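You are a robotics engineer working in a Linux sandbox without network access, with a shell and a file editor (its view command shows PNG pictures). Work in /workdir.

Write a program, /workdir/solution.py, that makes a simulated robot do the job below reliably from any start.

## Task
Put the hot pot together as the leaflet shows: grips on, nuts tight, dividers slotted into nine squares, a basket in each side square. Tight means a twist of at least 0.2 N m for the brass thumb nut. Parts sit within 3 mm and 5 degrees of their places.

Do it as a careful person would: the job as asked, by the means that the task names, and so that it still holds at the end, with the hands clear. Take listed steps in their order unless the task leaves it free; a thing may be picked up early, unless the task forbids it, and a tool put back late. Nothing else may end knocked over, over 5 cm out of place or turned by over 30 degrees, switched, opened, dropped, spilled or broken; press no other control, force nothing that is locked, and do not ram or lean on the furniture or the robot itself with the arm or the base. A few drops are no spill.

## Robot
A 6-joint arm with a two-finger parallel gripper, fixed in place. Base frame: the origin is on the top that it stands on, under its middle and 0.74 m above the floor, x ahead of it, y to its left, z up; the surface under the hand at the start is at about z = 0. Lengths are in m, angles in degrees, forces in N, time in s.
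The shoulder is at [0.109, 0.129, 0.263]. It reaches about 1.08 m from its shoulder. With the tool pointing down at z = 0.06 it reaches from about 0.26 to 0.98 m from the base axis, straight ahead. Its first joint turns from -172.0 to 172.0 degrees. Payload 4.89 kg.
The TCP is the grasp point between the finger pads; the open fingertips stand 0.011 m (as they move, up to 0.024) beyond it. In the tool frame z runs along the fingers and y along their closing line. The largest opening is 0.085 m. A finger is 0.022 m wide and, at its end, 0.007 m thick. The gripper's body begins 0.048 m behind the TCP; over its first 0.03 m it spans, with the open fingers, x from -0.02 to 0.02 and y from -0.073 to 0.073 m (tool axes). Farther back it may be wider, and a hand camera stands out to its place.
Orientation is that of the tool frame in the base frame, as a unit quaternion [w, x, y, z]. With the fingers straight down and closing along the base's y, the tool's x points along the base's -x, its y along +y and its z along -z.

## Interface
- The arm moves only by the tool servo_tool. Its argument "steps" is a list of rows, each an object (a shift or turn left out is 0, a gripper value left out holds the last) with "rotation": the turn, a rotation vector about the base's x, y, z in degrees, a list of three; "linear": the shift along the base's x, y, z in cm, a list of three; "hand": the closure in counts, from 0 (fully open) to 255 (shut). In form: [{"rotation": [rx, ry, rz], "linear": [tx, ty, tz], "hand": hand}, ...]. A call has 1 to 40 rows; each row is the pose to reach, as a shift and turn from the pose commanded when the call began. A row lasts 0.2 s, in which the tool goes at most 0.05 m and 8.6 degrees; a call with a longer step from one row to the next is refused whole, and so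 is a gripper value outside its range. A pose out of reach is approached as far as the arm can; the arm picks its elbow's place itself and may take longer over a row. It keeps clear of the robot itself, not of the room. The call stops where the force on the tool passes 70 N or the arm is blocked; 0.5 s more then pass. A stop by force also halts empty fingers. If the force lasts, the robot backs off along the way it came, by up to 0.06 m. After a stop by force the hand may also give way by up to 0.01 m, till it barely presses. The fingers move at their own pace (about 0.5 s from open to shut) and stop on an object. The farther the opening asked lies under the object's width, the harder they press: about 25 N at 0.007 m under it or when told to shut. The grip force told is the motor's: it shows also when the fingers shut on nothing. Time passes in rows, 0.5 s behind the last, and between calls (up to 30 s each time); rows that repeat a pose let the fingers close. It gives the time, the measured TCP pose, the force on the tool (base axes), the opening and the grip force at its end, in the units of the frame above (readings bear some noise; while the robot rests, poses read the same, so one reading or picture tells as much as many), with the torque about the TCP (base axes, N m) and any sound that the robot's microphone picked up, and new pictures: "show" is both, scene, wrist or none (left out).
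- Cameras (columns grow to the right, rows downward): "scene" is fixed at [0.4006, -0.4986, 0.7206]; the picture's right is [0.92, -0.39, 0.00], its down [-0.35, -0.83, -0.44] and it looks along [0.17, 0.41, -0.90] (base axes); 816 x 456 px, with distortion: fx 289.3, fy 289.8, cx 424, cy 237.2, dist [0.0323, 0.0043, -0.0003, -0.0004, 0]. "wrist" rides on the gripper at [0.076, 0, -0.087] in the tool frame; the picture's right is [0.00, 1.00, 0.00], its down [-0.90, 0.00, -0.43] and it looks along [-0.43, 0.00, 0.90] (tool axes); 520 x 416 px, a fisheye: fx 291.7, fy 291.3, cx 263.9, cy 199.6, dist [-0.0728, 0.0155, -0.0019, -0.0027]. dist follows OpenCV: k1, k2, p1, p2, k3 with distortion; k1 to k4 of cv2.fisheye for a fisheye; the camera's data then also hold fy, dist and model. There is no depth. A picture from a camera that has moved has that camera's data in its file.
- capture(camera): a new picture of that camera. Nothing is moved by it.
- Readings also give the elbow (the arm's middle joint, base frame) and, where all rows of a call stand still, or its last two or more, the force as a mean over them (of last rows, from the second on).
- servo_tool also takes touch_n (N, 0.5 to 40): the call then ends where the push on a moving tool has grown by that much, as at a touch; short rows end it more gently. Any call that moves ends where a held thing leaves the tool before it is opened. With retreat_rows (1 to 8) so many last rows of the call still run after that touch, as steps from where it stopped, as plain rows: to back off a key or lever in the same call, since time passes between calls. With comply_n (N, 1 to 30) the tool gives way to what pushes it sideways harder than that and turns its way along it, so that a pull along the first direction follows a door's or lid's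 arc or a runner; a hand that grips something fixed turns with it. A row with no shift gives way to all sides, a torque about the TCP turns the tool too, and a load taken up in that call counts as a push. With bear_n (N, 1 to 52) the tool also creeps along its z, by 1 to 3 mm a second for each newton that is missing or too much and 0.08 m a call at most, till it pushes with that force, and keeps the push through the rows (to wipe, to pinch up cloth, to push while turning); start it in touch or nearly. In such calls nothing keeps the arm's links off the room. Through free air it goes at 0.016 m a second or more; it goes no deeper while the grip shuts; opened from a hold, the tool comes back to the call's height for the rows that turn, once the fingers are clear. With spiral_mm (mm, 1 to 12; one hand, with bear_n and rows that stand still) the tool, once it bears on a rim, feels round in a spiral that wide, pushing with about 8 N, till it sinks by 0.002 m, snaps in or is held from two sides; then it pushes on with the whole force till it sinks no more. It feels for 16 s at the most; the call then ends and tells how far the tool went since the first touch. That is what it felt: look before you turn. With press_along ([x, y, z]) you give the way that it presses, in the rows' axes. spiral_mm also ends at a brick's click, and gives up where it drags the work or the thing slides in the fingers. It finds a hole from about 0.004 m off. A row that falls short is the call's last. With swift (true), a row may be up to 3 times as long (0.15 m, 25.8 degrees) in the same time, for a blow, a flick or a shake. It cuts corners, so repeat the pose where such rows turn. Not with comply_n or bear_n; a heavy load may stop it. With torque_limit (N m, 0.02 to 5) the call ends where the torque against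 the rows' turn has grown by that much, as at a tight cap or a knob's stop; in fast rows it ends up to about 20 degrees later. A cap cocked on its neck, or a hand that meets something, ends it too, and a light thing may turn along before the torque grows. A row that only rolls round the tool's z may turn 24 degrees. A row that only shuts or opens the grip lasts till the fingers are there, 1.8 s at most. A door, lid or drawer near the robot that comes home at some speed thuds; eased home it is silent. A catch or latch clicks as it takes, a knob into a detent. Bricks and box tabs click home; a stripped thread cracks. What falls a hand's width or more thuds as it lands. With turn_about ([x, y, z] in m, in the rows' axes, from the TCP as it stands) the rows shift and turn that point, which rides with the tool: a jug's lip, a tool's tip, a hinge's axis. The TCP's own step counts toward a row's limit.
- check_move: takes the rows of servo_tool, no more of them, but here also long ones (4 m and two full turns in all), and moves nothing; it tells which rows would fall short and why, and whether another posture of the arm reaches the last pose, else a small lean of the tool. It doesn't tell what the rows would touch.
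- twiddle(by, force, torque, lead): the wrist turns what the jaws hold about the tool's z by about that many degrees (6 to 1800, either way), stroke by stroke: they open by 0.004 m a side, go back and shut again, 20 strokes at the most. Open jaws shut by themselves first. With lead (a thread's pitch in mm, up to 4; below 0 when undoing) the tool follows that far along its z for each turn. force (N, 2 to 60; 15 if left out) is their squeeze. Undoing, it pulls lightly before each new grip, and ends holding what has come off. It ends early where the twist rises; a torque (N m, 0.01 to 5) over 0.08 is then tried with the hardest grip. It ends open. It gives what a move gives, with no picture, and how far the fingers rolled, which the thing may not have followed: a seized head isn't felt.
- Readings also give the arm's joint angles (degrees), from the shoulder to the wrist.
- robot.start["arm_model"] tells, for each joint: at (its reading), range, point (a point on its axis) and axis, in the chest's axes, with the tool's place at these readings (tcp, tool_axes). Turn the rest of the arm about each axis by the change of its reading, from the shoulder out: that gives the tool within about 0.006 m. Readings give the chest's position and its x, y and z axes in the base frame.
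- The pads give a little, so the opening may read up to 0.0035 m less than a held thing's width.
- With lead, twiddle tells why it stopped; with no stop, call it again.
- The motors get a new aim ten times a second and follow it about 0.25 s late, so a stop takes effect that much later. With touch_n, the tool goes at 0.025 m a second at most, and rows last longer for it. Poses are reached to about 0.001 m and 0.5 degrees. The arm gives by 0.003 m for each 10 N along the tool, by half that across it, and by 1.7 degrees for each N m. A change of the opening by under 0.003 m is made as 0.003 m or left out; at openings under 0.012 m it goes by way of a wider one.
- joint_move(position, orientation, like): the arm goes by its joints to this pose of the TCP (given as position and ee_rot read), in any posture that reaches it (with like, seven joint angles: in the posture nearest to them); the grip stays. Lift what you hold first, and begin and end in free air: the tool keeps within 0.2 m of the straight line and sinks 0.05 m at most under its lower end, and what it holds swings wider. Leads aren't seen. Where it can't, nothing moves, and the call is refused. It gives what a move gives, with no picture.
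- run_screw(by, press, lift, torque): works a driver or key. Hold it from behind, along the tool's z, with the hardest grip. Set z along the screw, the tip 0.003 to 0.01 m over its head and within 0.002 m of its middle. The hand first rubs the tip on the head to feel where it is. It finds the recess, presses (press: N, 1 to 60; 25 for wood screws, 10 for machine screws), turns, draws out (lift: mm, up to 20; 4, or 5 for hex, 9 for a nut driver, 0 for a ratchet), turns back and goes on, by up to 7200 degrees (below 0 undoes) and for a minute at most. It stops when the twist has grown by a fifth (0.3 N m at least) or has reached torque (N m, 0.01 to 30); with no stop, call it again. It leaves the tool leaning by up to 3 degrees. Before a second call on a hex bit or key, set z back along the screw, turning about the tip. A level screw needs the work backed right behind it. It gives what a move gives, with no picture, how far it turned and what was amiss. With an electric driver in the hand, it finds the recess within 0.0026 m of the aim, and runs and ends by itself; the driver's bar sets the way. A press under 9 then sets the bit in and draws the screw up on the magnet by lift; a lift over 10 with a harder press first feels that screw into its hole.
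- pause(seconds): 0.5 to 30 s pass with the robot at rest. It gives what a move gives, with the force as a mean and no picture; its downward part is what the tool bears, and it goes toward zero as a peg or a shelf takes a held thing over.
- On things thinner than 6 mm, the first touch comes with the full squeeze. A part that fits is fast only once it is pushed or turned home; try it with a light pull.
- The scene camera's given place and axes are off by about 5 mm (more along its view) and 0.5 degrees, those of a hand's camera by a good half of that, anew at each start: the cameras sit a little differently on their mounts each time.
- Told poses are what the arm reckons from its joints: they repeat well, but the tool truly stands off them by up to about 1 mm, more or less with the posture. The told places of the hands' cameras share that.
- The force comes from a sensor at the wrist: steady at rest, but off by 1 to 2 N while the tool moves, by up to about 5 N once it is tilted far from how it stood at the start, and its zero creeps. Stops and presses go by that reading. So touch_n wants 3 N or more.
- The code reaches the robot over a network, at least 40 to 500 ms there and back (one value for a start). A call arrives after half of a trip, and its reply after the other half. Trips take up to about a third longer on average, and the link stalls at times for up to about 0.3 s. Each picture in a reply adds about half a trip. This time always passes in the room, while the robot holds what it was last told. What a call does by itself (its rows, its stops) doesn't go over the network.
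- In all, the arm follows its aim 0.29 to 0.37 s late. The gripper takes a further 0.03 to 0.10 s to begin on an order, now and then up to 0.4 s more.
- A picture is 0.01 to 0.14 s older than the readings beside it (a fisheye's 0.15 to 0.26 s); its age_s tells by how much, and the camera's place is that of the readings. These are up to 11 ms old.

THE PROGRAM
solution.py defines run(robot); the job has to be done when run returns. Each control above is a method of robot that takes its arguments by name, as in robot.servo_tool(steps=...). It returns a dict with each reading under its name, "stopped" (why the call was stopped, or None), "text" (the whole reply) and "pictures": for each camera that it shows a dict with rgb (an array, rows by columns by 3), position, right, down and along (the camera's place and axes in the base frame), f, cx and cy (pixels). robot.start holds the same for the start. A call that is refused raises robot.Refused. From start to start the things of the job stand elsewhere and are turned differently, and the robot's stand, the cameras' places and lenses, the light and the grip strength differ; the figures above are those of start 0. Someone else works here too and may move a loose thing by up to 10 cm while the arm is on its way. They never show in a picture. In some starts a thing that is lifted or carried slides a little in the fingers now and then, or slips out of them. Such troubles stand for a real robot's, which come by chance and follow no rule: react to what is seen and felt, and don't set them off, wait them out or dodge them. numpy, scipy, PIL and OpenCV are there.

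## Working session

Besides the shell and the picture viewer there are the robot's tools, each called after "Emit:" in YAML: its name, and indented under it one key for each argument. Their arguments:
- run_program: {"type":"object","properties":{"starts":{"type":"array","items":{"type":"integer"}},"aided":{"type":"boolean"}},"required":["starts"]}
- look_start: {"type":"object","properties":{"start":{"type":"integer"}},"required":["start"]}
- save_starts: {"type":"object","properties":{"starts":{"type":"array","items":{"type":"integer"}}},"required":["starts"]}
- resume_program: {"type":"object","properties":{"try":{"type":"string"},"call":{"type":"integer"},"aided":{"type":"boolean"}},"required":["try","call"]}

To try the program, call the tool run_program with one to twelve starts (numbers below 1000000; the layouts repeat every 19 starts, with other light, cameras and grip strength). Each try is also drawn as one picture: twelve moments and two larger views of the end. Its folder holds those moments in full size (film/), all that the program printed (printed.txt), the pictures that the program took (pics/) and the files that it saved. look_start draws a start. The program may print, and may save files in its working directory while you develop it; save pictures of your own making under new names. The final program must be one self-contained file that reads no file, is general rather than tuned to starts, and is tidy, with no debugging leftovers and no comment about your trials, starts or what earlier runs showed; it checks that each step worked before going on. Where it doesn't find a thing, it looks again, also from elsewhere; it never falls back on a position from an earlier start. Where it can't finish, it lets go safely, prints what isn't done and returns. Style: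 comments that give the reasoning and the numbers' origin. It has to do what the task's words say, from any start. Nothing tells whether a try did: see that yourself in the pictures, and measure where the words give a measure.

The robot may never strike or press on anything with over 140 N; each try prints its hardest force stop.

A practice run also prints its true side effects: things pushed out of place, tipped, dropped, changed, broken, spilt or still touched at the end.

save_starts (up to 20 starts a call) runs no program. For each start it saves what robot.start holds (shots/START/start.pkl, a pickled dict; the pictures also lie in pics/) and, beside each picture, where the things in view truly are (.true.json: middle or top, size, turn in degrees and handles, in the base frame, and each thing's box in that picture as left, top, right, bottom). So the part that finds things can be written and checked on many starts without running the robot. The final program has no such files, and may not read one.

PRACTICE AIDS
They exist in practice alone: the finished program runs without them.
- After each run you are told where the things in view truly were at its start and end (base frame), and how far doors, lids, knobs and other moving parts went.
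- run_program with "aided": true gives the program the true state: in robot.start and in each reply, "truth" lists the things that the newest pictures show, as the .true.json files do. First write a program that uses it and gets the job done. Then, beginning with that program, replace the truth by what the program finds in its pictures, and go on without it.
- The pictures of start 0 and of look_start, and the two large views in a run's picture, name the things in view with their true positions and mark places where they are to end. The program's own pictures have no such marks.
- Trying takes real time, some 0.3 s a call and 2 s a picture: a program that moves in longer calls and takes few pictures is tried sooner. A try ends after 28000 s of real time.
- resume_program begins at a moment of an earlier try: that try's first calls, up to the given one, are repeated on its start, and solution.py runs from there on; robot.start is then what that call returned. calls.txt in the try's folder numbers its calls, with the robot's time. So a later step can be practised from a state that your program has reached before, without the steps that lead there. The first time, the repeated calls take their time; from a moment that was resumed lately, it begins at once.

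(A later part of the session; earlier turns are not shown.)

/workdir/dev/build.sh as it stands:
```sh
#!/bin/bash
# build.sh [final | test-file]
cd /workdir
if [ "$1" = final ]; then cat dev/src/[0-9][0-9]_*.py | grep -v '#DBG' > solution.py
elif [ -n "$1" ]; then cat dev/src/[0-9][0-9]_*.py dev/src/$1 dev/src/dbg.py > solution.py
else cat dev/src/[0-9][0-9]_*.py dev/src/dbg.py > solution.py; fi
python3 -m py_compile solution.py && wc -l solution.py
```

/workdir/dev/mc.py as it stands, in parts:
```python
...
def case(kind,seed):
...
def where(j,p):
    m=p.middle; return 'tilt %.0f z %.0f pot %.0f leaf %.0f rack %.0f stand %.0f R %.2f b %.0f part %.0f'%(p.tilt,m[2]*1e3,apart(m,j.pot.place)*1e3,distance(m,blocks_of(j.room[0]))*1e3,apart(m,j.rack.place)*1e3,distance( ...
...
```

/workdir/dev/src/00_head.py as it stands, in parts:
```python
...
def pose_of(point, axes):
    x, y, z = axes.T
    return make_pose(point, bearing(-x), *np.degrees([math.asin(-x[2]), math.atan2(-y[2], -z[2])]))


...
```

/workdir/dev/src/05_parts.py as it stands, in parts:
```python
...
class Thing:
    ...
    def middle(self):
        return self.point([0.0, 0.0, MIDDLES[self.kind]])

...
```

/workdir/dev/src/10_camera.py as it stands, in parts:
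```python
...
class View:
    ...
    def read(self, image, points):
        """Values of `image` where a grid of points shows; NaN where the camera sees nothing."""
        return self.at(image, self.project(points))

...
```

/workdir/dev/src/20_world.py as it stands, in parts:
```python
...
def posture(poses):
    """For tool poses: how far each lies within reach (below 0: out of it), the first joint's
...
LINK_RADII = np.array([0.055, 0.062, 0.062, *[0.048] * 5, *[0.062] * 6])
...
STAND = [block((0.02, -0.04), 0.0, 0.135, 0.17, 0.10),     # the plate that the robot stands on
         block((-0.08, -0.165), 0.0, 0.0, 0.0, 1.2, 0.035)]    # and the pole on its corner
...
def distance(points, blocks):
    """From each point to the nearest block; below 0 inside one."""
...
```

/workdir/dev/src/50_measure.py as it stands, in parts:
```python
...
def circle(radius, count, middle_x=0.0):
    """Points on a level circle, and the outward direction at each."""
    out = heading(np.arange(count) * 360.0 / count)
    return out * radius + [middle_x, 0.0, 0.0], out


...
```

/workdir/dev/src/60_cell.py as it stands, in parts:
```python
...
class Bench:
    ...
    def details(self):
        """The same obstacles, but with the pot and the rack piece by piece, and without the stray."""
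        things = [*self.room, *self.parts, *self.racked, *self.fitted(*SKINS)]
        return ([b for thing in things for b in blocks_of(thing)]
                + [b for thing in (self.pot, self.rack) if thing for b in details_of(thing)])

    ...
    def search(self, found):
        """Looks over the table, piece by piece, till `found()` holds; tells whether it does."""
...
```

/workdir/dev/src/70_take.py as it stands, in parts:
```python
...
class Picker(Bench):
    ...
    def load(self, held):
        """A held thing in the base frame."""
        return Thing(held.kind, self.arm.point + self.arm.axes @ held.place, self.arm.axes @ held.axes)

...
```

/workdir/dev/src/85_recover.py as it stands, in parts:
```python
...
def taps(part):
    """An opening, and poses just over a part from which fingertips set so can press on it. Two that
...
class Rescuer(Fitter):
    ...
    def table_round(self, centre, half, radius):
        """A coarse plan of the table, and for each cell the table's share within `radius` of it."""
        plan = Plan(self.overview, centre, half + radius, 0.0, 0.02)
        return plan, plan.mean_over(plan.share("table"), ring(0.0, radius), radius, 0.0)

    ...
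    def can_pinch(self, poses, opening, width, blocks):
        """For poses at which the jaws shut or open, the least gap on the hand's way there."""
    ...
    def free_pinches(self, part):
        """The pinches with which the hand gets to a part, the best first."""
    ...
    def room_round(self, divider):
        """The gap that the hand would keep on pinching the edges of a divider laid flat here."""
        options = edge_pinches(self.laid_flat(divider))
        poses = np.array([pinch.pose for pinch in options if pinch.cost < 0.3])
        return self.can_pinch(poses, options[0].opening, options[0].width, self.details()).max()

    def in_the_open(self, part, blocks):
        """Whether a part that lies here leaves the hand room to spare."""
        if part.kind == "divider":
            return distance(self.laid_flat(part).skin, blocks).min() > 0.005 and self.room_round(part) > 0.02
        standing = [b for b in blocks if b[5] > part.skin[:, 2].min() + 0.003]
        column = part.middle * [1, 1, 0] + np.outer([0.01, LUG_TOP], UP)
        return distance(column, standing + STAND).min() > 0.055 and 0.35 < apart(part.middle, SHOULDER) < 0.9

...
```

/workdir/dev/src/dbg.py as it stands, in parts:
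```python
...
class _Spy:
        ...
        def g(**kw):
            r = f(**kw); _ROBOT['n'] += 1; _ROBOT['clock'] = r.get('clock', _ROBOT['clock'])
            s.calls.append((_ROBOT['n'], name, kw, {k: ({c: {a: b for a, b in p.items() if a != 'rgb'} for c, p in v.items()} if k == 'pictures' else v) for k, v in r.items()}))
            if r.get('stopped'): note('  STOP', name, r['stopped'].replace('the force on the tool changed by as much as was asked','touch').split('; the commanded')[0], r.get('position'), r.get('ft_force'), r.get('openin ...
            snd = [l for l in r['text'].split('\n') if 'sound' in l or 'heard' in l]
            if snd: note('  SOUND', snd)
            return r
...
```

```bash
cd /workdir/dev; export OMP_NUM_THREADS=1; cat > /tmp/d1.py <<'E'
import sys; sys.argv=['x']
exec(open('/workdir/dev/mc.py').read())
ims=[]
for seed in (1,2,20,25):
    j,p,k=case('divider',seed); j.stray=p
    blocks=[b for b in j.details() if distance(p.middle,[b])<0.45]
    o,poses=taps(p); g=j.can_pinch(np.array(poses),o,o,blocks)
    plan,table=j.table_round(p.middle,0.18,0.06)
    ground=(table>0.4)
    op=[(w) for w in (plan.points[ground]-p.middle)*[1,1,0] if j.in_the_open(Thing('divider',p.place+w,p.axes),blocks)]
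    print(seed,where(j,p),'room',j.room_round(p),'taps',(g>0.002).sum(),g.round(3),'ground',ground.sum(),ground.size,'open',len(op), len(j.free_pinches(p)))
    im=np.full((500,500,3),255,np.uint8); xs=np.linspace(-.35,.35,500); P=np.stack(np.meshgrid(xs,xs),-1); P=np.concatenate([P+p.middle[:2],np.full((500,500,1),0.003)],-1)
    f=lambda q:tuple(((q[:2]-p.middle[:2]+.35)/.7*500).astype(int).tolist())
    for z,c in ((0.1,220),(0.056,180),(0.003,90)):
        P[...,2]=z; im[np.array([distance(r,blocks+STAND) for r in P])<0.0007]=c
    for q in plan.points[ground]: cv2.circle(im,f(q),1,(0,200,0),-1)
    for w in op: cv2.circle(im,f(p.middle+w),3,(255,0,0),-1)
    for q in p.skin: cv2.circle(im,f(q),2,(0,0,255),-1)
    ims.append(im)
cv2.imwrite('/workdir/v/a.png',np.vstack([np.hstack(ims[:2]),np.hstack(ims[2:])]))
E
python3 /tmp/d1.py
```

```text
1 tilt 90 z 0 pot 155 leaf 103 rack 240 stand 584 R 0.76 b -31 part 307 room -0.01986571972323248 taps 2 [-0.016 -1.    -0.015 -0.015  0.002 -1.    -0.015 -0.015 -0.014 -1.    -0.015 -0.015  0.019 -1.    -0.015 -0.015  0.    -1.    -0.017 -0.017  0.017 -1.    -0.011 -0.011 -0.011 -1.    -0.019 -0.019] ground 325 625 open 1 0
2 tilt 90 z 10 pot 454 leaf 397 rack 139 stand 854 R 0.96 b -10 part 439 room -1.0 taps 0 [-1. -1. -1. -1. -1. -1. -1. -1. -1. -1. -1. -1. -1. -1. -1. -1. -1. -1. -1. -1. -1. -1. -1. -1. -1. -1. -1. -1.] ground 478 625 open 85 0
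20 tilt 90 z 0 pot 164 leaf 224 rack 175 stand 155 R 0.38 b -62 part 407 room -0.016816549198710944 taps 4 [-0.011 -0.011 -0.014 -0.014 -0.    -0.    -0.017 -0.017 -0.008 -0.008 -0.015 -0.015 -0.006 -0.006 -0.019 -0.019  0.012  0.012 -0.014 -0.014 -1.    -0.011 -0.017 -0.017  0.017  0.022 -0.009 -0.009] ground 397 625 open 76 0
25 tilt 90 z 0 pot 169 leaf 127 rack 206 stand 274 R 0.48 b -46 part 419 room -0.012770110614018405 taps 8 [-0.001 -0.001 -0.01  -0.01   0.005  0.005 -0.014 -0.014  0.005  0.005 -0.015 -0.015  0.02   0.021 -0.013 -0.013 -0.001  0.001 -0.019 -0.019  0.017  0.022 -0.01  -0.01  -0.001 -0.001 -0.019 -0.019] ground 308 625 open 4 0
```

View /workdir/v/a.png

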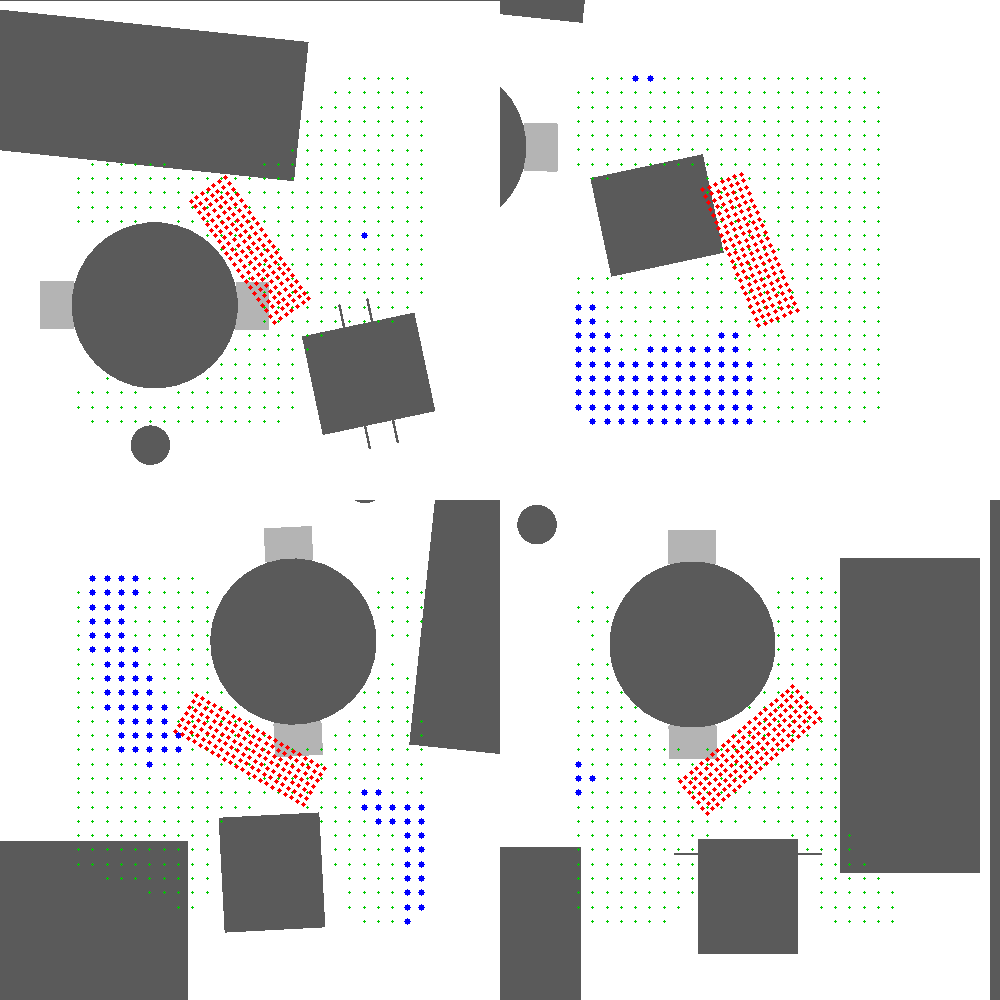

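```bash
cd /workdir/dev; sed -i "s/^PLAN = .*/PLAN = {'grip': 1, 'nut': 4, 'divider': 0.0, 'basket': 0.0}/" src/t7.py; ./build.sh t7.py; for s in 1 2 4 5 6 8; do grep -h RESULT ../runs/042_start$s/printed.txt; echo; done
```

```text
2622 solution.py
```

Emit:
run_program:
  starts: [1,2,4,5,6,8]
  aided: true

```text
start 1: the program ran to its end; ended at 1133 s after 458 calls; force stops 0; side effects: none; picture: runs/043_start1/film.png
truly, at the start (base frame, m): 
truly, at the end (base frame, m): 
RESULT grip ok call 47 steps 4 setbacks 0 time 152
RESULT nut ok call 130 steps 6 setbacks 2 time 210
RESULT nut ok call 216 steps 7 setbacks 2 time 341
RESULT nut ok call 354 steps 6 setbacks 2 time 201
RESULT nut ok call 436 steps 3 setbacks 0 time 59

start 2: the program ran to its end; ended at 705 s after 307 calls; force stops 0; side effects: none; picture: runs/043_start2/film.png
truly, at the start (base frame, m): hot pot middle [0.506, -0.242, 0.042], turned 139.0 degrees; divider middle [0.414, 0.172, 0.039], turned 9.0 degrees; divider middle [0.42, 0.133, 0.039], turned 9.0 degrees; divider middle [0.426, 0.093, 0.039], turned 9.0 degrees; divider middle [0.433, 0.054, 0.039], turned 9.0 degrees; dipping basket middle [0.929, -0.562, 0.055], turned 63.0 degrees; dipping basket middle [0.742, -0.217, 0.055], turned 68.0 degrees; dipping basket middle [1.034, -0.293, 0.055], turned 139.0 degrees; dipping basket middle [0.709, -0.469, 0.055], turned -64.0 degrees; wooden grip middle [0.924, -0.305, 0.007], turned -98.0 degrees; wooden grip middle [0.71, -0.337, 0.007], turned 121.0 degrees; brass thumb nut middle [0.799, -0.408, 0.007], turned -180.0 degrees; brass thumb nut middle [0.819, -0.478, 0.007], turned 134.0 degrees; divider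 rack middle [0.423, 0.113, 0.014], turned -81.0 degrees
truly, at the end (base frame, m): hot pot middle [0.506, -0.242, 0.042], turned 139.0 degrees; divider middle [0.414, 0.172, 0.039], turned 9.0 degrees; divider middle [0.42, 0.133, 0.039], turned 9.0 degrees; divider middle [0.426, 0.093, 0.039], turned 9.0 degrees; divider middle [0.433, 0.054, 0.039], turned 9.0 degrees; dipping basket middle [0.929, -0.562, 0.055], turned 63.0 degrees; dipping basket middle [0.709, -0.469, 0.055], turned -64.0 degrees; brass thumb nut middle [0.406, -0.42, 0.007], turned -73.0 degrees; brass thumb nut middle [0.536, -0.491, 0.007], turned -66.0 degrees
RESULT grip ok call 47 steps 3 setbacks 0 time 51
RESULT nut ok call 89 steps 4 setbacks 1 time 178
RESULT nut ok call 166 steps 3 setbacks 1 time 94
RESULT nut ok call 208 steps 3 setbacks 1 time 93
RESULT nut ok call 250 steps 4 setbacks 0 time 140

start 4: the program ran to its end; ended at 1488 s after 595 calls; force stops 0; side effects: none; picture: runs/043_start4/film.png
truly, at the start (base frame, m): 
truly, at the end (base frame, m): 
RESULT grip ok call 46 steps 4 setbacks 0 time 160
RESULT nut ok call 129 steps 5 setbacks 1 time 260
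RESULT nut ok call 234 steps 3 setbacks 1 time 105
RESULT nut ok call 278 steps 7 setbacks 1 time 375
RESULT nut ok call 428 steps 10 setbacks 2 time 435

start 5: the program ran to its end; ended at 805 s after 318 calls; force stops 0; side effects: none; picture: runs/043_start5/film.png
truly, at the start (base frame, m): hot pot middle [0.541, -0.202, 0.042], turned 27.0 degrees; divider middle [0.344, 0.094, 0.039], turned 50.0 degrees; divider middle [0.374, 0.068, 0.039], turned 50.0 degrees; divider middle [0.404, 0.042, 0.039], turned 50.0 degrees; divider middle [0.435, 0.016, 0.039], turned 50.0 degrees; dipping basket middle [0.643, -0.389, 0.055], turned 133.0 degrees; dipping basket middle [0.871, -0.219, 0.055], turned -169.0 degrees; dipping basket middle [0.549, -0.556, 0.055], turned 23.0 degrees; dipping basket middle [0.671, -0.493, 0.055], turned -6.0 degrees; wooden grip middle [0.893, -0.333, 0.007], turned -90.0 degrees; wooden grip middle [0.773, -0.312, 0.007], turned 123.0 degrees; brass thumb nut middle [0.791, -0.522, 0.007], turned -145.0 degrees; brass thumb nut middle [0.692, -0.338, 0.007], turned 13.0 degrees
truly, at the end (base frame, m): hot pot middle [0.541, -0.202, 0.042], turned 27.0 degrees; divider middle [0.344, 0.094, 0.039], turned 50.0 degrees; divider middle [0.374, 0.068, 0.039], turned 50.0 degrees; divider middle [0.404, 0.042, 0.039], turned 50.0 degrees; divider middle [0.435, 0.016, 0.039], turned 50.0 degrees; dipping basket middle [0.643, -0.389, 0.055], turned 133.0 degrees; dipping basket middle [0.871, -0.219, 0.055], turned -169.0 degrees; dipping basket middle [0.549, -0.556, 0.055], turned 23.0 degrees; dipping basket middle [0.671, -0.493, 0.055], turned -6.0 degrees; wooden grip middle [0.893, -0.333,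 0.007], turned -90.0 degrees; wooden grip middle [0.754, -0.264, 0.007], turned 140.0 degrees; brass thumb nut middle [0.516, -0.397, 0.007], turned -170.0 degrees
RESULT grip ok call 46 steps 3 setbacks 0 time 61
RESULT nut ok call 89 steps 4 setbacks 1 time 232
RESULT nut ok call 177 steps 4 setbacks 1 time 195
RESULT nut ok call 255 steps 3 setbacks 1 time 101
RESULT nut ok call 297 steps 3 setbacks 0 time 56

start 6: the program ran to its end; ended at 1117 s after 464 calls; force stops 0; side effects: none; picture: runs/043_start6/film.png
truly, at the start (base frame, m): hot pot middle [0.318, -0.536, 0.042], turned -78.0 degrees; divider middle [0.298, -0.181, 0.039], turned 19.0 degrees; divider middle [0.311, -0.218, 0.039], turned 19.0 degrees; divider middle [0.325, -0.256, 0.039], turned 19.0 degrees; divider middle [0.338, -0.294, 0.039], turned 19.0 degrees; dipping basket middle [0.09, -0.549, 0.055], turned -34.0 degrees; dipping basket middle [0.328, -0.817, 0.055], turned -67.0 degrees; dipping basket middle [0.28, -0.935, 0.055], turned -144.0 degrees; dipping basket middle [0.4, -0.945, 0.055], turned 0.0 degrees; wooden grip middle [0.105, -0.729, 0.007], turned 89.0 degrees; wooden grip middle [0.474, -0.826, 0.007], turned 64.0 degrees; brass thumb nut middle [0.206, -0.965, 0.007], turned -5.0 degrees; brass thumb nut middle [0.036, -0.797, 0.007], turned 76.0 degrees
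truly, at the end (base frame, m): hot pot middle [0.318, -0.536, 0.042], turned -78.0 degrees; divider middle [0.298, -0.181, 0.039], turned 19.0 degrees; divider middle [0.311, -0.218, 0.039], turned 19.0 degrees; divider middle [0.325, -0.256, 0.039], turned 19.0 degrees; divider middle [0.338, -0.294, 0.039], turned 19.0 degrees; dipping basket middle [0.09, -0.549, 0.055], turned -34.0 degrees; dipping basket middle [0.328, -0.817, 0.055], turned -67.0 degrees; dipping basket middle [0.28, -0.935, 0.055], turned -144.0 degrees; dipping basket middle [0.4, -0.945, 0.055], turned 0.0 degrees; wooden grip middle [0.567, -0.205, 0.007], turned -49.0 degrees; wooden grip middle [0.474, -0.826, 0.007], turned 64.0 degrees; brass thumb nut middle [0.206, -0.965, 0.007], turned -5.0 degrees; brass thumb nut middle [0.568, -0.068, 0.007], turned -156.0 degrees; divider rack middle [0.318, -0.237, 0.014], turned -71.0 degrees
RESULT grip ok call 46 steps 4 setbacks 0 time 140
RESULT nut ok call 168 steps 3 setbacks 1 time 99
RESULT nut ok call 211 steps 4 setbacks 1 time 215
RESULT nut ok call 296 steps 4 setbacks 1 time 184
RESULT nut ok call 373 steps 5 setbacks 0 time 222

start 8: the program ran to its end; ended at 926 s after 367 calls; force stops 0; side effects: none; picture: runs/043_start8/film.png
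truly, at the start (base frame, m): hot pot middle [0.515, -0.179, 0.042], turned 40.0 degrees; divider middle [0.358, 0.134, 0.039], turned 52.0 degrees; divider middle [0.389, 0.109, 0.039], turned 52.0 degrees; divider middle [0.421, 0.085, 0.039], turned 52.0 degrees; divider middle [0.452, 0.06, 0.039], turned 52.0 degrees; dipping basket middle [0.715, -0.346, 0.055], turned -134.0 degrees; dipping basket middle [0.803, -0.453, 0.055], turned -124.0 degrees; dipping basket middle [0.575, -0.417, 0.055], turned -144.0 degrees; dipping basket middle [0.915, -0.454, 0.055], turned 145.0 degrees; wooden grip middle [0.747, -0.244, 0.007], turned -55.0 degrees; wooden grip middle [0.863, -0.352, 0.007], turned 44.0 degrees; brass thumb nut middle [0.902, -0.294, 0.007], turned -161.0 degrees; brass thumb nut middle [0.802, -0.168, 0.007], turned -60.0 degrees
truly, at the end (base frame, m): hot pot middle [0.515, -0.179, 0.042], turned 40.0 degrees; divider middle [0.358, 0.134, 0.039], turned 52.0 degrees; divider middle [0.389, 0.109, 0.039], turned 52.0 degrees; divider middle [0.421, 0.085, 0.039], turned 52.0 degrees; divider middle [0.452, 0.06, 0.039], turned 52.0 degrees; dipping basket middle [0.714, -0.346, 0.055], turned -132.0 degrees; dipping basket middle [0.803, -0.453, 0.055], turned -124.0 degrees; dipping basket middle [0.575, -0.417, 0.055], turned -144.0 degrees; dipping basket middle [0.915, -0.454, 0.055], turned 145.0 degrees; wooden grip middle [0.86, -0.36, 0.007], turned 57.0 degrees; brass thumb nut middle [0.845, -0.318, 0.013], turned -128.0 degrees; brass thumb nut middle [0.424, -0.469, 0.007], turned -7.0 degrees
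RESULT grip ok call 45 steps 3 setbacks 0 time 61
RESULT nut ok call 84 steps 3 setbacks 1 time 106
RESULT nut ok call 127 steps 6 setbacks 2 time 232
RESULT nut ok call 220 steps 3 setbacks 1 time 110
RESULT nut ok call 264 steps 5 setbacks 0 time 273
```

```bash
cd /workdir/dev; for s in 1 4 8; do echo "== $s"; grep -E "TROUBLE|INJECTED|located|stage|RESULT|dragged|set down" ../runs/043_start$s/log.txt | cut -c1-170; done
```

```text
== 1
[47 114.9] INJECTED [ 0.3699 -0.4083  0.1232]
[47 114.9] TROUBLE it slipped out of the fingers
[71 177.6] located grip[373.7,-431.8,64.1 yaw -189.59 tilt -2.7,24.2] 25.11
[74 184.3] stage 0 79 6
[92 229.2] set down [   0.55   -0.1     0.02 -139.64  -14.65   -0.12] 4.589
[107 266.6] located grip[549.1,-101.0,-0.1 yaw -231.90 tilt 0.1,0.2] 0.1938
[107 266.6] RESULT ok
[130 321.4] INJECTED [ 0.2814 -0.5851  0.1609]
[130 321.4] TROUBLE it slipped out of the fingers
[152 379.9] located nut[240.0,-634.4,0.3 yaw 0.06 tilt 1.7,4.1] 4.435
[171 420.3] TROUBLE the jaws shut to 0.0 mm, which is no nut
[195 483.3] located nut[585.1,-843.4,0.1 yaw 15.00 tilt -0.1,3.7] 3.697
[216 531.0] INJECTED [ 0.4778 -0.6063  0.1634]
[216 531.0] TROUBLE it slipped out of the fingers
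[216 531.0] RESULT ok
[237 586.3] located nut[578.0,-721.1,13.0 yaw -76.17 tilt -0.0,57.3] 90.19
[237 586.3] stage 1 80 6
[248 613.4] TROUBLE it slipped out of the fingers
[263 649.4] located nut[524.8,-740.4,15.3 yaw -90.06 tilt -1.1,-6.1] 173.8
[263 649.4] stage 1 172 7
[281 694.8] set down [  0.5   -0.14   0.02  59.8  -48.    -0.11] 3.344
[298 736.9] located nut[492.5,-143.2,13.1 yaw -29.64 tilt -0.0,-57.3] 90.92
[298 736.9] stage 0 275 6
[316 783.4] set down [  0.48  -0.15   0.03 -39.84  40.18  -0.01] 3.556
[333 826.2] located nut[495.0,-158.2,-0.3 yaw -0.00 tilt -0.0,0.0] 0.02217
[354 871.9] INJECTED [ 0.4465 -0.2939  0.1605]
[354 871.9] TROUBLE it slipped out of the fingers
[354 871.9] RESULT ok
[371 914.1] located nut[641.1,-196.6,-0.4 yaw -195.00 tilt -0.2,-1.2] 1.201
[371 914.1] TROUBLE the hand cannot get at the nut where it lies
[380 940.5] located nut[640.1,-193.5,1.4 yaw 60.02 tilt 1.7,1.3] 2.12
[380 940.5] stage 0 5 2
[398 982.7] set down [  0.46  -0.14   0.03 -60.3   29.89  -0.22] 2.057
[415 1026.5] located nut[471.9,-155.5,-0.5 yaw -195.00 tilt 0.0,0.0] 2.451e-05
[436 1073.0] INJECTED [ 0.4189 -0.3265  0.1611]
[436 1073.0] TROUBLE it slipped out of the fingers
[436 1073.0] RESULT ok
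[458 1132.4] located nut[453.3,-244.4,-0.2 yaw 90.00 tilt -0.0,0.0] 3.189e-05
[458 1132.4] RESULT ok
== 4
[46 107.1] INJECTED [ 0.3121 -0.3488  0.1232]
[46 107.1] TROUBLE it slipped out of the fingers
[70 168.6] located grip[319.7,-374.3,62.9 yaw -2.47 tilt 0.8,-31.2] 33.01
[73 174.7] stage 0 55 6
[92 224.7] set down [  0.6   -0.06   0.02  80.24 -29.92   0.09] 3.55
[108 266.7] located grip[602.6,-63.8,-0.1 yaw -188.65 tilt 0.0,-0.5] 0.5199
[108 266.7] RESULT ok
[129 312.1] INJECTED [ 0.3124 -0.3487  0.1247]
[129 312.1] TROUBLE it slipped out of the fingers
[152 367.3] located nut[328.8,-371.6,54.9 yaw -195.00 tilt 0.1,0.8] 0.7801
[162 401.1] dragged [40. 10. -0.] [80. 20. -0.] [  0.41  -0.35   0.04 164.97 -19.86  -0.05] (-0.7 0.7 0)
[177 433.2] located nut[382.4,-365.4,12.7 yaw 77.87 tilt -0.0,57.3] 89.72
[177 433.2] stage 0 24 1
[196 485.6] set down [  0.09  -0.52   0.03 -60.05 -60.09   0.1 ] -0.3884
[214 531.9] located nut[82.4,-508.8,-0.4 yaw 45.00 tilt -0.0,-0.2] 0.2409
[234 572.5] INJECTED [ 0.0876 -0.5068  0.1403]
[234 572.5] TROUBLE it slipped out of the fingers
[234 572.5] RESULT ok
[257 634.4] located nut[85.0,-506.9,-0.3 yaw 15.00 tilt 0.0,0.0] 0.0004427
[278 677.5] INJECTED [ 0.2879 -0.3806  0.1634]
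[278 677.5] TROUBLE it slipped out of the fingers
[278 677.5] RESULT ok
[300 734.7] located nut[254.2,-416.9,16.6 yaw -252.16 tilt -0.0,57.3] 89.8
[309 763.4] dragged [ -0. -30.  -0.] [ -0. -60.  -0.] [   0.27   -0.48    0.02 -149.26   -0.06   40.39] (1.6 3.7 8)
[325 801.8] located nut[253.0,-425.6,16.8 yaw -250.15 tilt 0.4,57.3] 87.95
[334 829.1] dragged [ 10. -20.  -0.] [ 20. -40.  -0.] [  0.28  -0.47   0.05 119.33  -0.21  -0.14] (1 -1.6 7.6)
[349 860.5] located nut[244.7,-457.8,3.4 yaw -225.00 tilt 0.0,0.0] 2.889e-05
[359 895.0] dragged [ 10. -10.  -0.] [ 20. -20.  -0.] [  0.26  -0.48   0.04 134.82  -0.04  -0.11] (-2.9 2.4 8.8)
[374 927.5] located nut[255.6,-471.8,3.5 yaw -195.00 tilt -0.0,-0.0] 1.083e-05
[374 927.5] stage 0 111 9
[391 971.7] set down [ 0.44 -0.37  0.03 80.02  0.26  0.22] -0.7424
[408 1011.6] located nut[441.6,-365.0,-0.6 yaw -240.00 tilt 0.0,-0.0] 6.613e-06
[428 1052.9] INJECTED [ 0.4421 -0.3647  0.1393]
[428 1052.9] TROUBLE it slipped out of the fingers
[428 1052.9] RESULT ok
[449 1106.1] located nut[471.4,-384.3,14.8 yaw -180.03 tilt -3.0,-1.2] 176.8
[449 1106.1] stage 1 132 5
[468 1154.6] set down [   0.07   -0.52    0.02 -119.78  -51.97   -0.26] 3.273
[486 1200.1] located nut[84.8,-514.0,12.4 yaw -30.02 tilt -0.0,57.3] 90
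[486 1200.1] stage 0 181 4
[496 1226.4] TROUBLE a move ended early: out of reach
[512 1269.0] located nut[85.0,-513.9,12.2 yaw -209.96 tilt -0.0,57.3] 90
[512 1269.0] stage 0 177 7
[520 1287.8] TROUBLE a move ended early: out of reach
[536 1330.0] located nut[84.5,-513.8,12.3 yaw -31.51 tilt -0.0,57.3] 90.13
[546 1362.6] dragged [10. 10. -0.] [20. 20. -0.] [  0.11  -0.49   0.04 146.76  -0.34  -0.74] (-2.8 -3.6 9.7)
[561 1396.0] located nut[111.3,-479.9,14.5 yaw -150.00 tilt 2.2,0.2] 177.8
[561 1396.0] stage 1 125 3
[576 1440.3] set down [   0.09   -0.49    0.03 -120.27   41.02   -0.21] 2.704
[595 1488.3] located nut[91.2,-491.2,-0.1 yaw 60.00 tilt -0.0,-0.0] 0.0002504
[595 1488.3] RESULT ok
== 8
[45 104.2] INJECTED [ 0.746  -0.2423  0.1383]
[45 104.2] TROUBLE it slipped out of the fingers
[67 165.6] located grip[745.0,-240.6,-0.1 yaw 38.40 tilt -0.0,0.0] 0.009818
[67 165.6] RESULT ok
[84 203.9] INJECTED [ 0.6733 -0.103   0.1619]
[84 203.9] TROUBLE it slipped out of the fingers
[107 266.2] located nut[751.2,-142.5,-0.3 yaw 90.00 tilt -0.0,0.0] 0.000353
[127 310.3] INJECTED [ 0.9001 -0.2928  0.139 ]
[127 310.3] TROUBLE it slipped out of the fingers
[127 310.3] RESULT ok
[144 354.3] located nut[1063.7,-209.8,14.3 yaw -135.01 tilt -1.6,-0.5] 178.3
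[144 354.3] stage 1 3 2
[154 385.6] TROUBLE the fingers met something short of the part
[165 412.8] located nut[1063.6,-209.8,14.5 yaw -179.98 tilt -2.4,0.8] 177.5
[165 412.8] stage 1 4 2
[183 457.0] set down [  0.5   -0.55   0.02 -20.21 -44.73   0.1 ] 3.056
[200 500.0] located nut[496.3,-553.0,-0.3 yaw 45.00 tilt 0.2,0.4] 0.4078
[220 542.3] INJECTED [ 0.7511 -0.1421  0.1386]
[220 542.3] TROUBLE it slipped out of the fingers
[220 542.3] RESULT ok
[243 605.6] located nut[750.6,-142.6,-0.3 yaw -0.00 tilt 0.0,-0.0] 0.02611
[264 652.4] INJECTED [ 0.6271 -0.0937  0.1613]
[264 652.4] TROUBLE it slipped out of the fingers
[264 652.4] RESULT ok
[296 742.5] located nut[756.4,-134.3,16.9 yaw -179.90 tilt 2.6,-4.5] 174.8
[296 742.5] stage 1 375 6
[314 789.6] set down [   0.43   -0.44    0.03 -140.4    36.72   -0.16] 3.307
[331 831.0] located nut[417.7,-457.7,13.5 yaw -46.54 tilt -0.1,57.2] 92.94
[331 831.0] stage 0 412 6
[351 888.5] set down [  0.43  -0.47   0.03 160.17  39.78   0.05] 3.256
[367 925.5] located nut[423.5,-468.2,-0.4 yaw 90.00 tilt 0.0,-0.0] 1.932e-05
[367 925.5] RESULT ok
```

```bash
cd /workdir/dev; cat runlib.py | head -50; python3 - <<'E'
import pickle
c=pickle.load(open('/workdir/runs/043_start4/calls.pkl','rb'))
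for n,name,kw,r in c:
    if 'out of reach' in r['text'] or n in (495,519):
        print(n,name,{k:v for k,v in kw.items() if k!='steps'},len(kw['steps']),kw['steps'][-1]); print(r['text'][:900]); print()
E
```

```text
exec(open('/workdir/dev/lib.py').read())
def mount_of(run):
    l=[x for x in open(f'/workdir/runs/{run}/log.txt') if 'calib' in x][0]
    a=re.findall(r'\[([-\d. e]+)\]',l.split('calib')[1]); m=np.array(a[0].split(),float)*1e-3; r=np.radians(np.array(a[1].split(),float)); return np.r_[m,r]
class Run:
    def __init__(s,run):
        if not os.path.isdir(f'/workdir/runs/{run}'): run=os.path.basename(sorted(glob.glob(f'/workdir/runs/*_start{run}'))[-1])
        s.run=run; s.calls=pickle.load(open(f'/workdir/runs/{run}/calls.pkl','rb')); s.by={c[0]:c for c in s.calls}
        try: s.mount=mount_of(run)
        except Exception: s.mount=np.zeros(6)
        ns=[c[0] for c in s.calls if 'wrist' in (c[3].get('pictures') or {})]
        at={tuple(np.round(json.load(open(p[:-4]+".json"))["position"],5))+(round(json.load(open(p[:-4]+".json")).get("age_s",0),3),):p for p in pics(run)}
        key=lambda d:tuple(np.round(d["position"],5))+(round(d.get("age_s",0),3),)
        s.png=dict(zip(ns,pics(run)[1:])) if len(pics(run))==len(ns)+1 else {n:at[key(s.by[n][3]["pictures"]["wrist"])] for n in ns if key(s.by[n][3]["pictures"]["wrist"]) in at}
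    def arm(s,n):
        class R: start=s.by[n][3]
        a=Arm(R); a.mount=s.mount; return a
    def view(s,n): return view_of(s.png[n],s.by[n][3]['opening'],s.mount)
    def img(s,n):
        im=cv2.imread(s.png[n]); cv2.putText(im,str(n),(230,410),0,0.7,(0,255,255),2); return im
    def truth(s,n,name=''): return [(t['name'],t['centre'],t['yaw'],t['tilt']) for t in s.by[n][3].get('truth',[]) if name in t['name']]
    def show(s,ns,cols=3):
        tile([s.img(n) for n in ns if n in s.png],cols)
    def last(s,k,upto=10**9): return [n for n in s.png if n<=upto][-k:]
def drawfit(r,n,t,S=2,reach=3,box=(0,0,520,330)):
    v=r.view(n); x0,y0,w,h=box
    im=cv2.resize(r.img(n)[y0:y0+h,x0:x0+w],None,fx=S,fy=S,interpolation=cv2.INTER_CUBIC)
    pts,edges,nor,_=trace(v,t,reach)
    f=lambda u:tuple(np.round(((u-[x0,y0]+.5)*S-.5)*16).astype(int))
    for u in v.project(t.point(OUTLINES[t.kind][0]((v.place-t.place)@t.axes)[:,0])): cv2.circle(im,f(u),12,(255,255,0),-1,cv2.LINE_AA,4)
    miss=((v.project(t.point(pts))-edges)*nor).sum(1)
    for u,m in zip(edges,miss): cv2.circle(im,f(u),24,(0,0,255) if abs(m)<1 else (255,0,255),-1,cv2.LINE_AA,4)
    return im

def job_at(r,n,state=None):
    class R: start=r.by[n][3]
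    j=Job(R); j.arm.mount=r.mount
    d=state or pickle.load(open(f'/workdir/runs/{r.run}/state{n}.pkl','rb')); T=lambda t:t and Thing(*t)
    j.pot,j.rack,j.stray=T(d['pot']),T(d['rack']),T(d['stray'])
    for k in ('room','parts','racked'): setattr(j,k,[T(t) for t in d[k]])
    j.filled=[SEATS[i] for i in d['filled']]; j.arm.bias=d['bias']; j.arm.take(j.arm.reading); j.misses=d['misses']
    j.overview=[r.view(k) for k in list(r.png)[:d['n']]]
    return j,T(d['part'])
495 servo_tool {} 4 {'linear': [-0.02039929469153795, -0.02346074735071757, 0.004165848000386302], 'rotation': [-0.023858489421776794, -0.2844286229454256, 0.3398983632838674]}
clock: 1225.2
position: [0.1038, -0.4831, 0.0496]
ee_rot: [-0.334, -0.46, 0.801, -0.189]
ft_force: [-0.9, 1.2, 1.3]
ft_torque: [-0.04, -0.08, 0.18]
opening: 0.04
grip_force: 0.1
joint angles: [-90.5, 49.0, 0.0, 140.1, 230.0, 110.8, -158.1]
elbow: [0.0641, -0.321, 0.5421]
joints allow a turn about the tool's z of: [0.0, -10.0]
chest position: [0.0002, -0.0, 0.2631]
chest axes: [[1.0, 0.0, 0.0], [0.0, 1.0, 0.0], [0.0, 0.0, 1.0]]

496 servo_tool {'touch_n': 6.0} 17 {'linear': [-1.0820525938675538, -1.8600043158064294, -2.11715449403017], 'rotation': [-0.023858489421776794, -0.2844286229454256, 0.3398983632838674]}
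clock: 1226.4
position: [0.1038, -0.4831, 0.0496]
ee_rot: [-0.334, -0.46, 0.801, -0.189]
ft_force: [-0.8, 1.3, 1.0]
ft_torque: [-0.07, -0.06, 0.17]
opening: 0.04
grip_force: 0.0
joint angles: [-90.5, 49.0, 0.0, 140.1, 230.0, 110.8, -158.1]
elbow: [0.0641, -0.321, 0.5421]
out of reach, approached as far as the arm can: row 2 (row 2: the arm would meet the robot's body; short by 0.004 m and 0.0 degrees)
joints allow a turn about the tool's z of: [0.0, -10.0]
chest position: [0.0002, -0.0, 0.2631]
chest axes: [[1.0, 0.0, 0.0], [0.0, 1.0, 0.0], [0.0, 0.0, 1.0]]

519 servo_tool {} 4 {'linear': [-0.007717559339971702, -0.009418920330600544, -0.03373606661438433], 'rotation': [-0.1456289531782365, -0.21209955813951387, -0.10546299326084838]}
clock: 1286.7
position: [0.1038, -0.4831, 0.0498]
ee_rot: [-0.332, -0.464, 0.799, -0.19]
ft_force: [-0.8, 1.2, 1.6]
ft_torque: [0.0, -0.07, 0.17]
opening: 0.04
grip_force: 0.1
joint angles: [-90.8, 48.9, 0.0, 140.3, 230.3, 110.1, -158.7]
elbow: [0.062, -0.32, 0.5429]
joints allow a turn about the tool's z of: [0.0, -10.0]
chest position: [0.0002, -0.0, 0.2631]
chest axes: [[1.0, 0.0, 0.0], [0.0, 1.0, 0.0], [0.0, 0.0, 1.0]]

520 servo_tool {'touch_n': 6.0} 17 {'linear': [-1.0658700500534217, -1.847969298532648, -2.1550672084237035], 'rotation': [-0.1456289531782365, -0.21209955813951387, -0.10546299326084838]}
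clock: 1287.8
position: [0.1038, -0.4831, 0.0498]
ee_rot: [-0.332, -0.464, 0.799, -0.19]
ft_force: [-0.5, 1.2, 1.2]
ft_torque: [-0.04, -0.02, 0.14]
opening: 0.04
grip_force: 0.1
joint angles: [-90.8, 48.9, 0.0, 140.3, 230.3, 110.1, -158.7]
elbow: [0.062, -0.32, 0.5429]
out of reach, approached as far as the arm can: row 2 (row 2: the arm would meet the robot's body; short by 0.004 m and 0.0 degrees)
joints allow a turn about the tool's z of: [0.0, -10.0]
chest position: [0.0002, -0.0, 0.2631]
chest axes: [[1.0, 0.0, 0.0], [0.0, 1.0, 0.0], [0.0, 0.0, 1.0]]

576 servo_tool {'touch_n': 4.0} 6 {'linear': [0.0, 0.0, -0.9704475517401442], 'rotation': [5.988731685287973e-15, -2.879143562218289e-15, 1.837141116292084e-15]}
clock: 1440.3
position: [0.0905, -0.4929, 0.025]
ee_rot: [0.176, 0.812, 0.467, -0.303]
ft_force: [-0.5, 1.6, 3.1]
ft_torque: [-0.02, -0.05, 0.15]
opening: 0.0253
grip_force: 24.3
joint angles: [-94.0, 50.5, 0.0, 138.3, 226.9, 106.6, 20.3]
elbow: [0.044, -0.328, 0.533]
out of reach, approached as far as the arm can: row 3 (row 3: the arm would meet the robot's body; short by 0.004 m and 0.0 degrees)
joints allow a turn about the tool's z of: [150.0, -190.0]
chest position: [0.0002, -0.0, 0.2631]
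chest axes: [[1.0, 0.0, 0.0], [0.0, 1.0, 0.0], [0.0, 0.0, 1.0]]
stopped in row 3: the force on the tool changed by as much as was asked; the commanded pose now lies on the row's line, as far along as the tool got
```

```bash
cd /workdir/dev; cat > /tmp/d2.py <<'E'
exec(open('/workdir/dev/runlib.py').read())
def P(r):
    w,x,y,z=r['ee_rot']; return pose_of(np.array(r['position']),Rotation.from_quat([x,y,z,w]).as_matrix())
np.set_printoptions(precision=3,suppress=True,linewidth=200)
best=[]
for d in sorted(glob.glob('/workdir/runs/*_start*')):
    try: c=pickle.load(open(d+'/calls.pkl','rb'))
    except Exception: continue
    for n,name,kw,r in c:
        if 'ee_rot' not in r: continue
        p=P(r); sp,sw,l=posture(p[None]); g=distance(l,STAND[:1])[0]-LINK_RADII
        if "meet the robot" in r['text']: print(os.path.basename(d),n,p,g.min().round(3),g.argmin(),(distance(l,STAND[1:])[0]-LINK_RADII).min().round(3),re.search(r'joint angles: (.*)',r['text'])[1])
        else: best.append((g.min(),g.argmin(),os.path.basename(d),n))
best.sort(); print([(round(a,3),int(b),c,d) for a,b,c,d in best[:30]])
E
python3 /tmp/d2.py
```

```text
018_start4 164 [  0.033  -0.296   0.277 134.382 -14.958   0.308] 0.171 9 -0.005 [-136.7, -36.9, 0.0, 140.4, 102.9, 75.0, 88.8]
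020_start41 1 [-0.209 -0.747  0.252 -0.    -0.115  0.115] 0.162 9 -0.003 [-119.5, 44.4, 0.0, 56.3, 100.9, 90.0, -119.5]
021_start41 27 [   0.235   -0.176    0.244 -179.53   -14.818   -0.061] 0.16 9 0.071 [-97.0, -50.3, 0.0, 148.1, 95.9, 75.3, 82.3]
043_start4 496 [  0.104  -0.483   0.05   59.888 -45.122  -0.365] 0.011 8 0.07 [-90.5, 49.0, 0.0, 140.1, 230.0, 110.8, -158.1]
043_start4 520 [  0.104  -0.483   0.05   60.44  -44.978  -0.363] 0.011 8 0.068 [-90.8, 48.9, 0.0, 140.3, 230.3, 110.1, -158.7]
043_start4 576 [   0.09    -0.493    0.025 -120.272   41.019   -0.214] 0.012 8 0.062 [-94.0, 50.5, 0.0, 138.3, 226.9, 106.6, 20.3]
[(np.float64(0.008), 8, '042_start1', 253), (np.float64(0.009), 8, '042_start1', 250), (np.float64(0.009), 8, '042_start1', 251), (np.float64(0.011), 8, '042_start1', 249), (np.float64(0.011), 8, '043_start4', 491), (np.float64(0.011), 8, '042_start1', 252), (np.float64(0.011), 8, '043_start4', 515), (np.float64(0.011), 8, '043_start4', 516), (np.float64(0.011), 8, '043_start4', 517), (np.float64(0.011), 8, '043_start4', 518), (np.float64(0.011), 8, '043_start4', 519), (np.float64(0.011), 8, '043_start4', 521), (np.float64(0.011), 8, '043_start4', 579), (np.float64(0.011), 8, '043_start4', 578), (np.float64(0.011), 8, '043_start4', 577), (np.float64(0.011), 8, '043_start4', 497), (np.float64(0.011), 8, '043_start4', 492), (np.float64(0.011), 8, '043_start4', 493), (np.float64(0.011), 8, '043_start4', 494), (np.float64(0.011), 8, '043_start4', 495), (np.float64(0.012), 8, '043_start4', 575), (np.float64(0.02), 8, '043_start4', 580), (np.float64(0.02), 8, '043_start1', 316), (np.float64(0.02), 8, '043_start1', 315), (np.float64(0.021), 8, '043_start1', 317), (np.float64(0.021), 8, '043_start1', 318), (np.float64(0.021), 8, '043_start1', 319), (np.float64(0.022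), 8, '043_start4', 498), (np.float64(0.022), 8, '043_start4', 571), (np.float64(0.022), 8, '043_start4', 522)]
```

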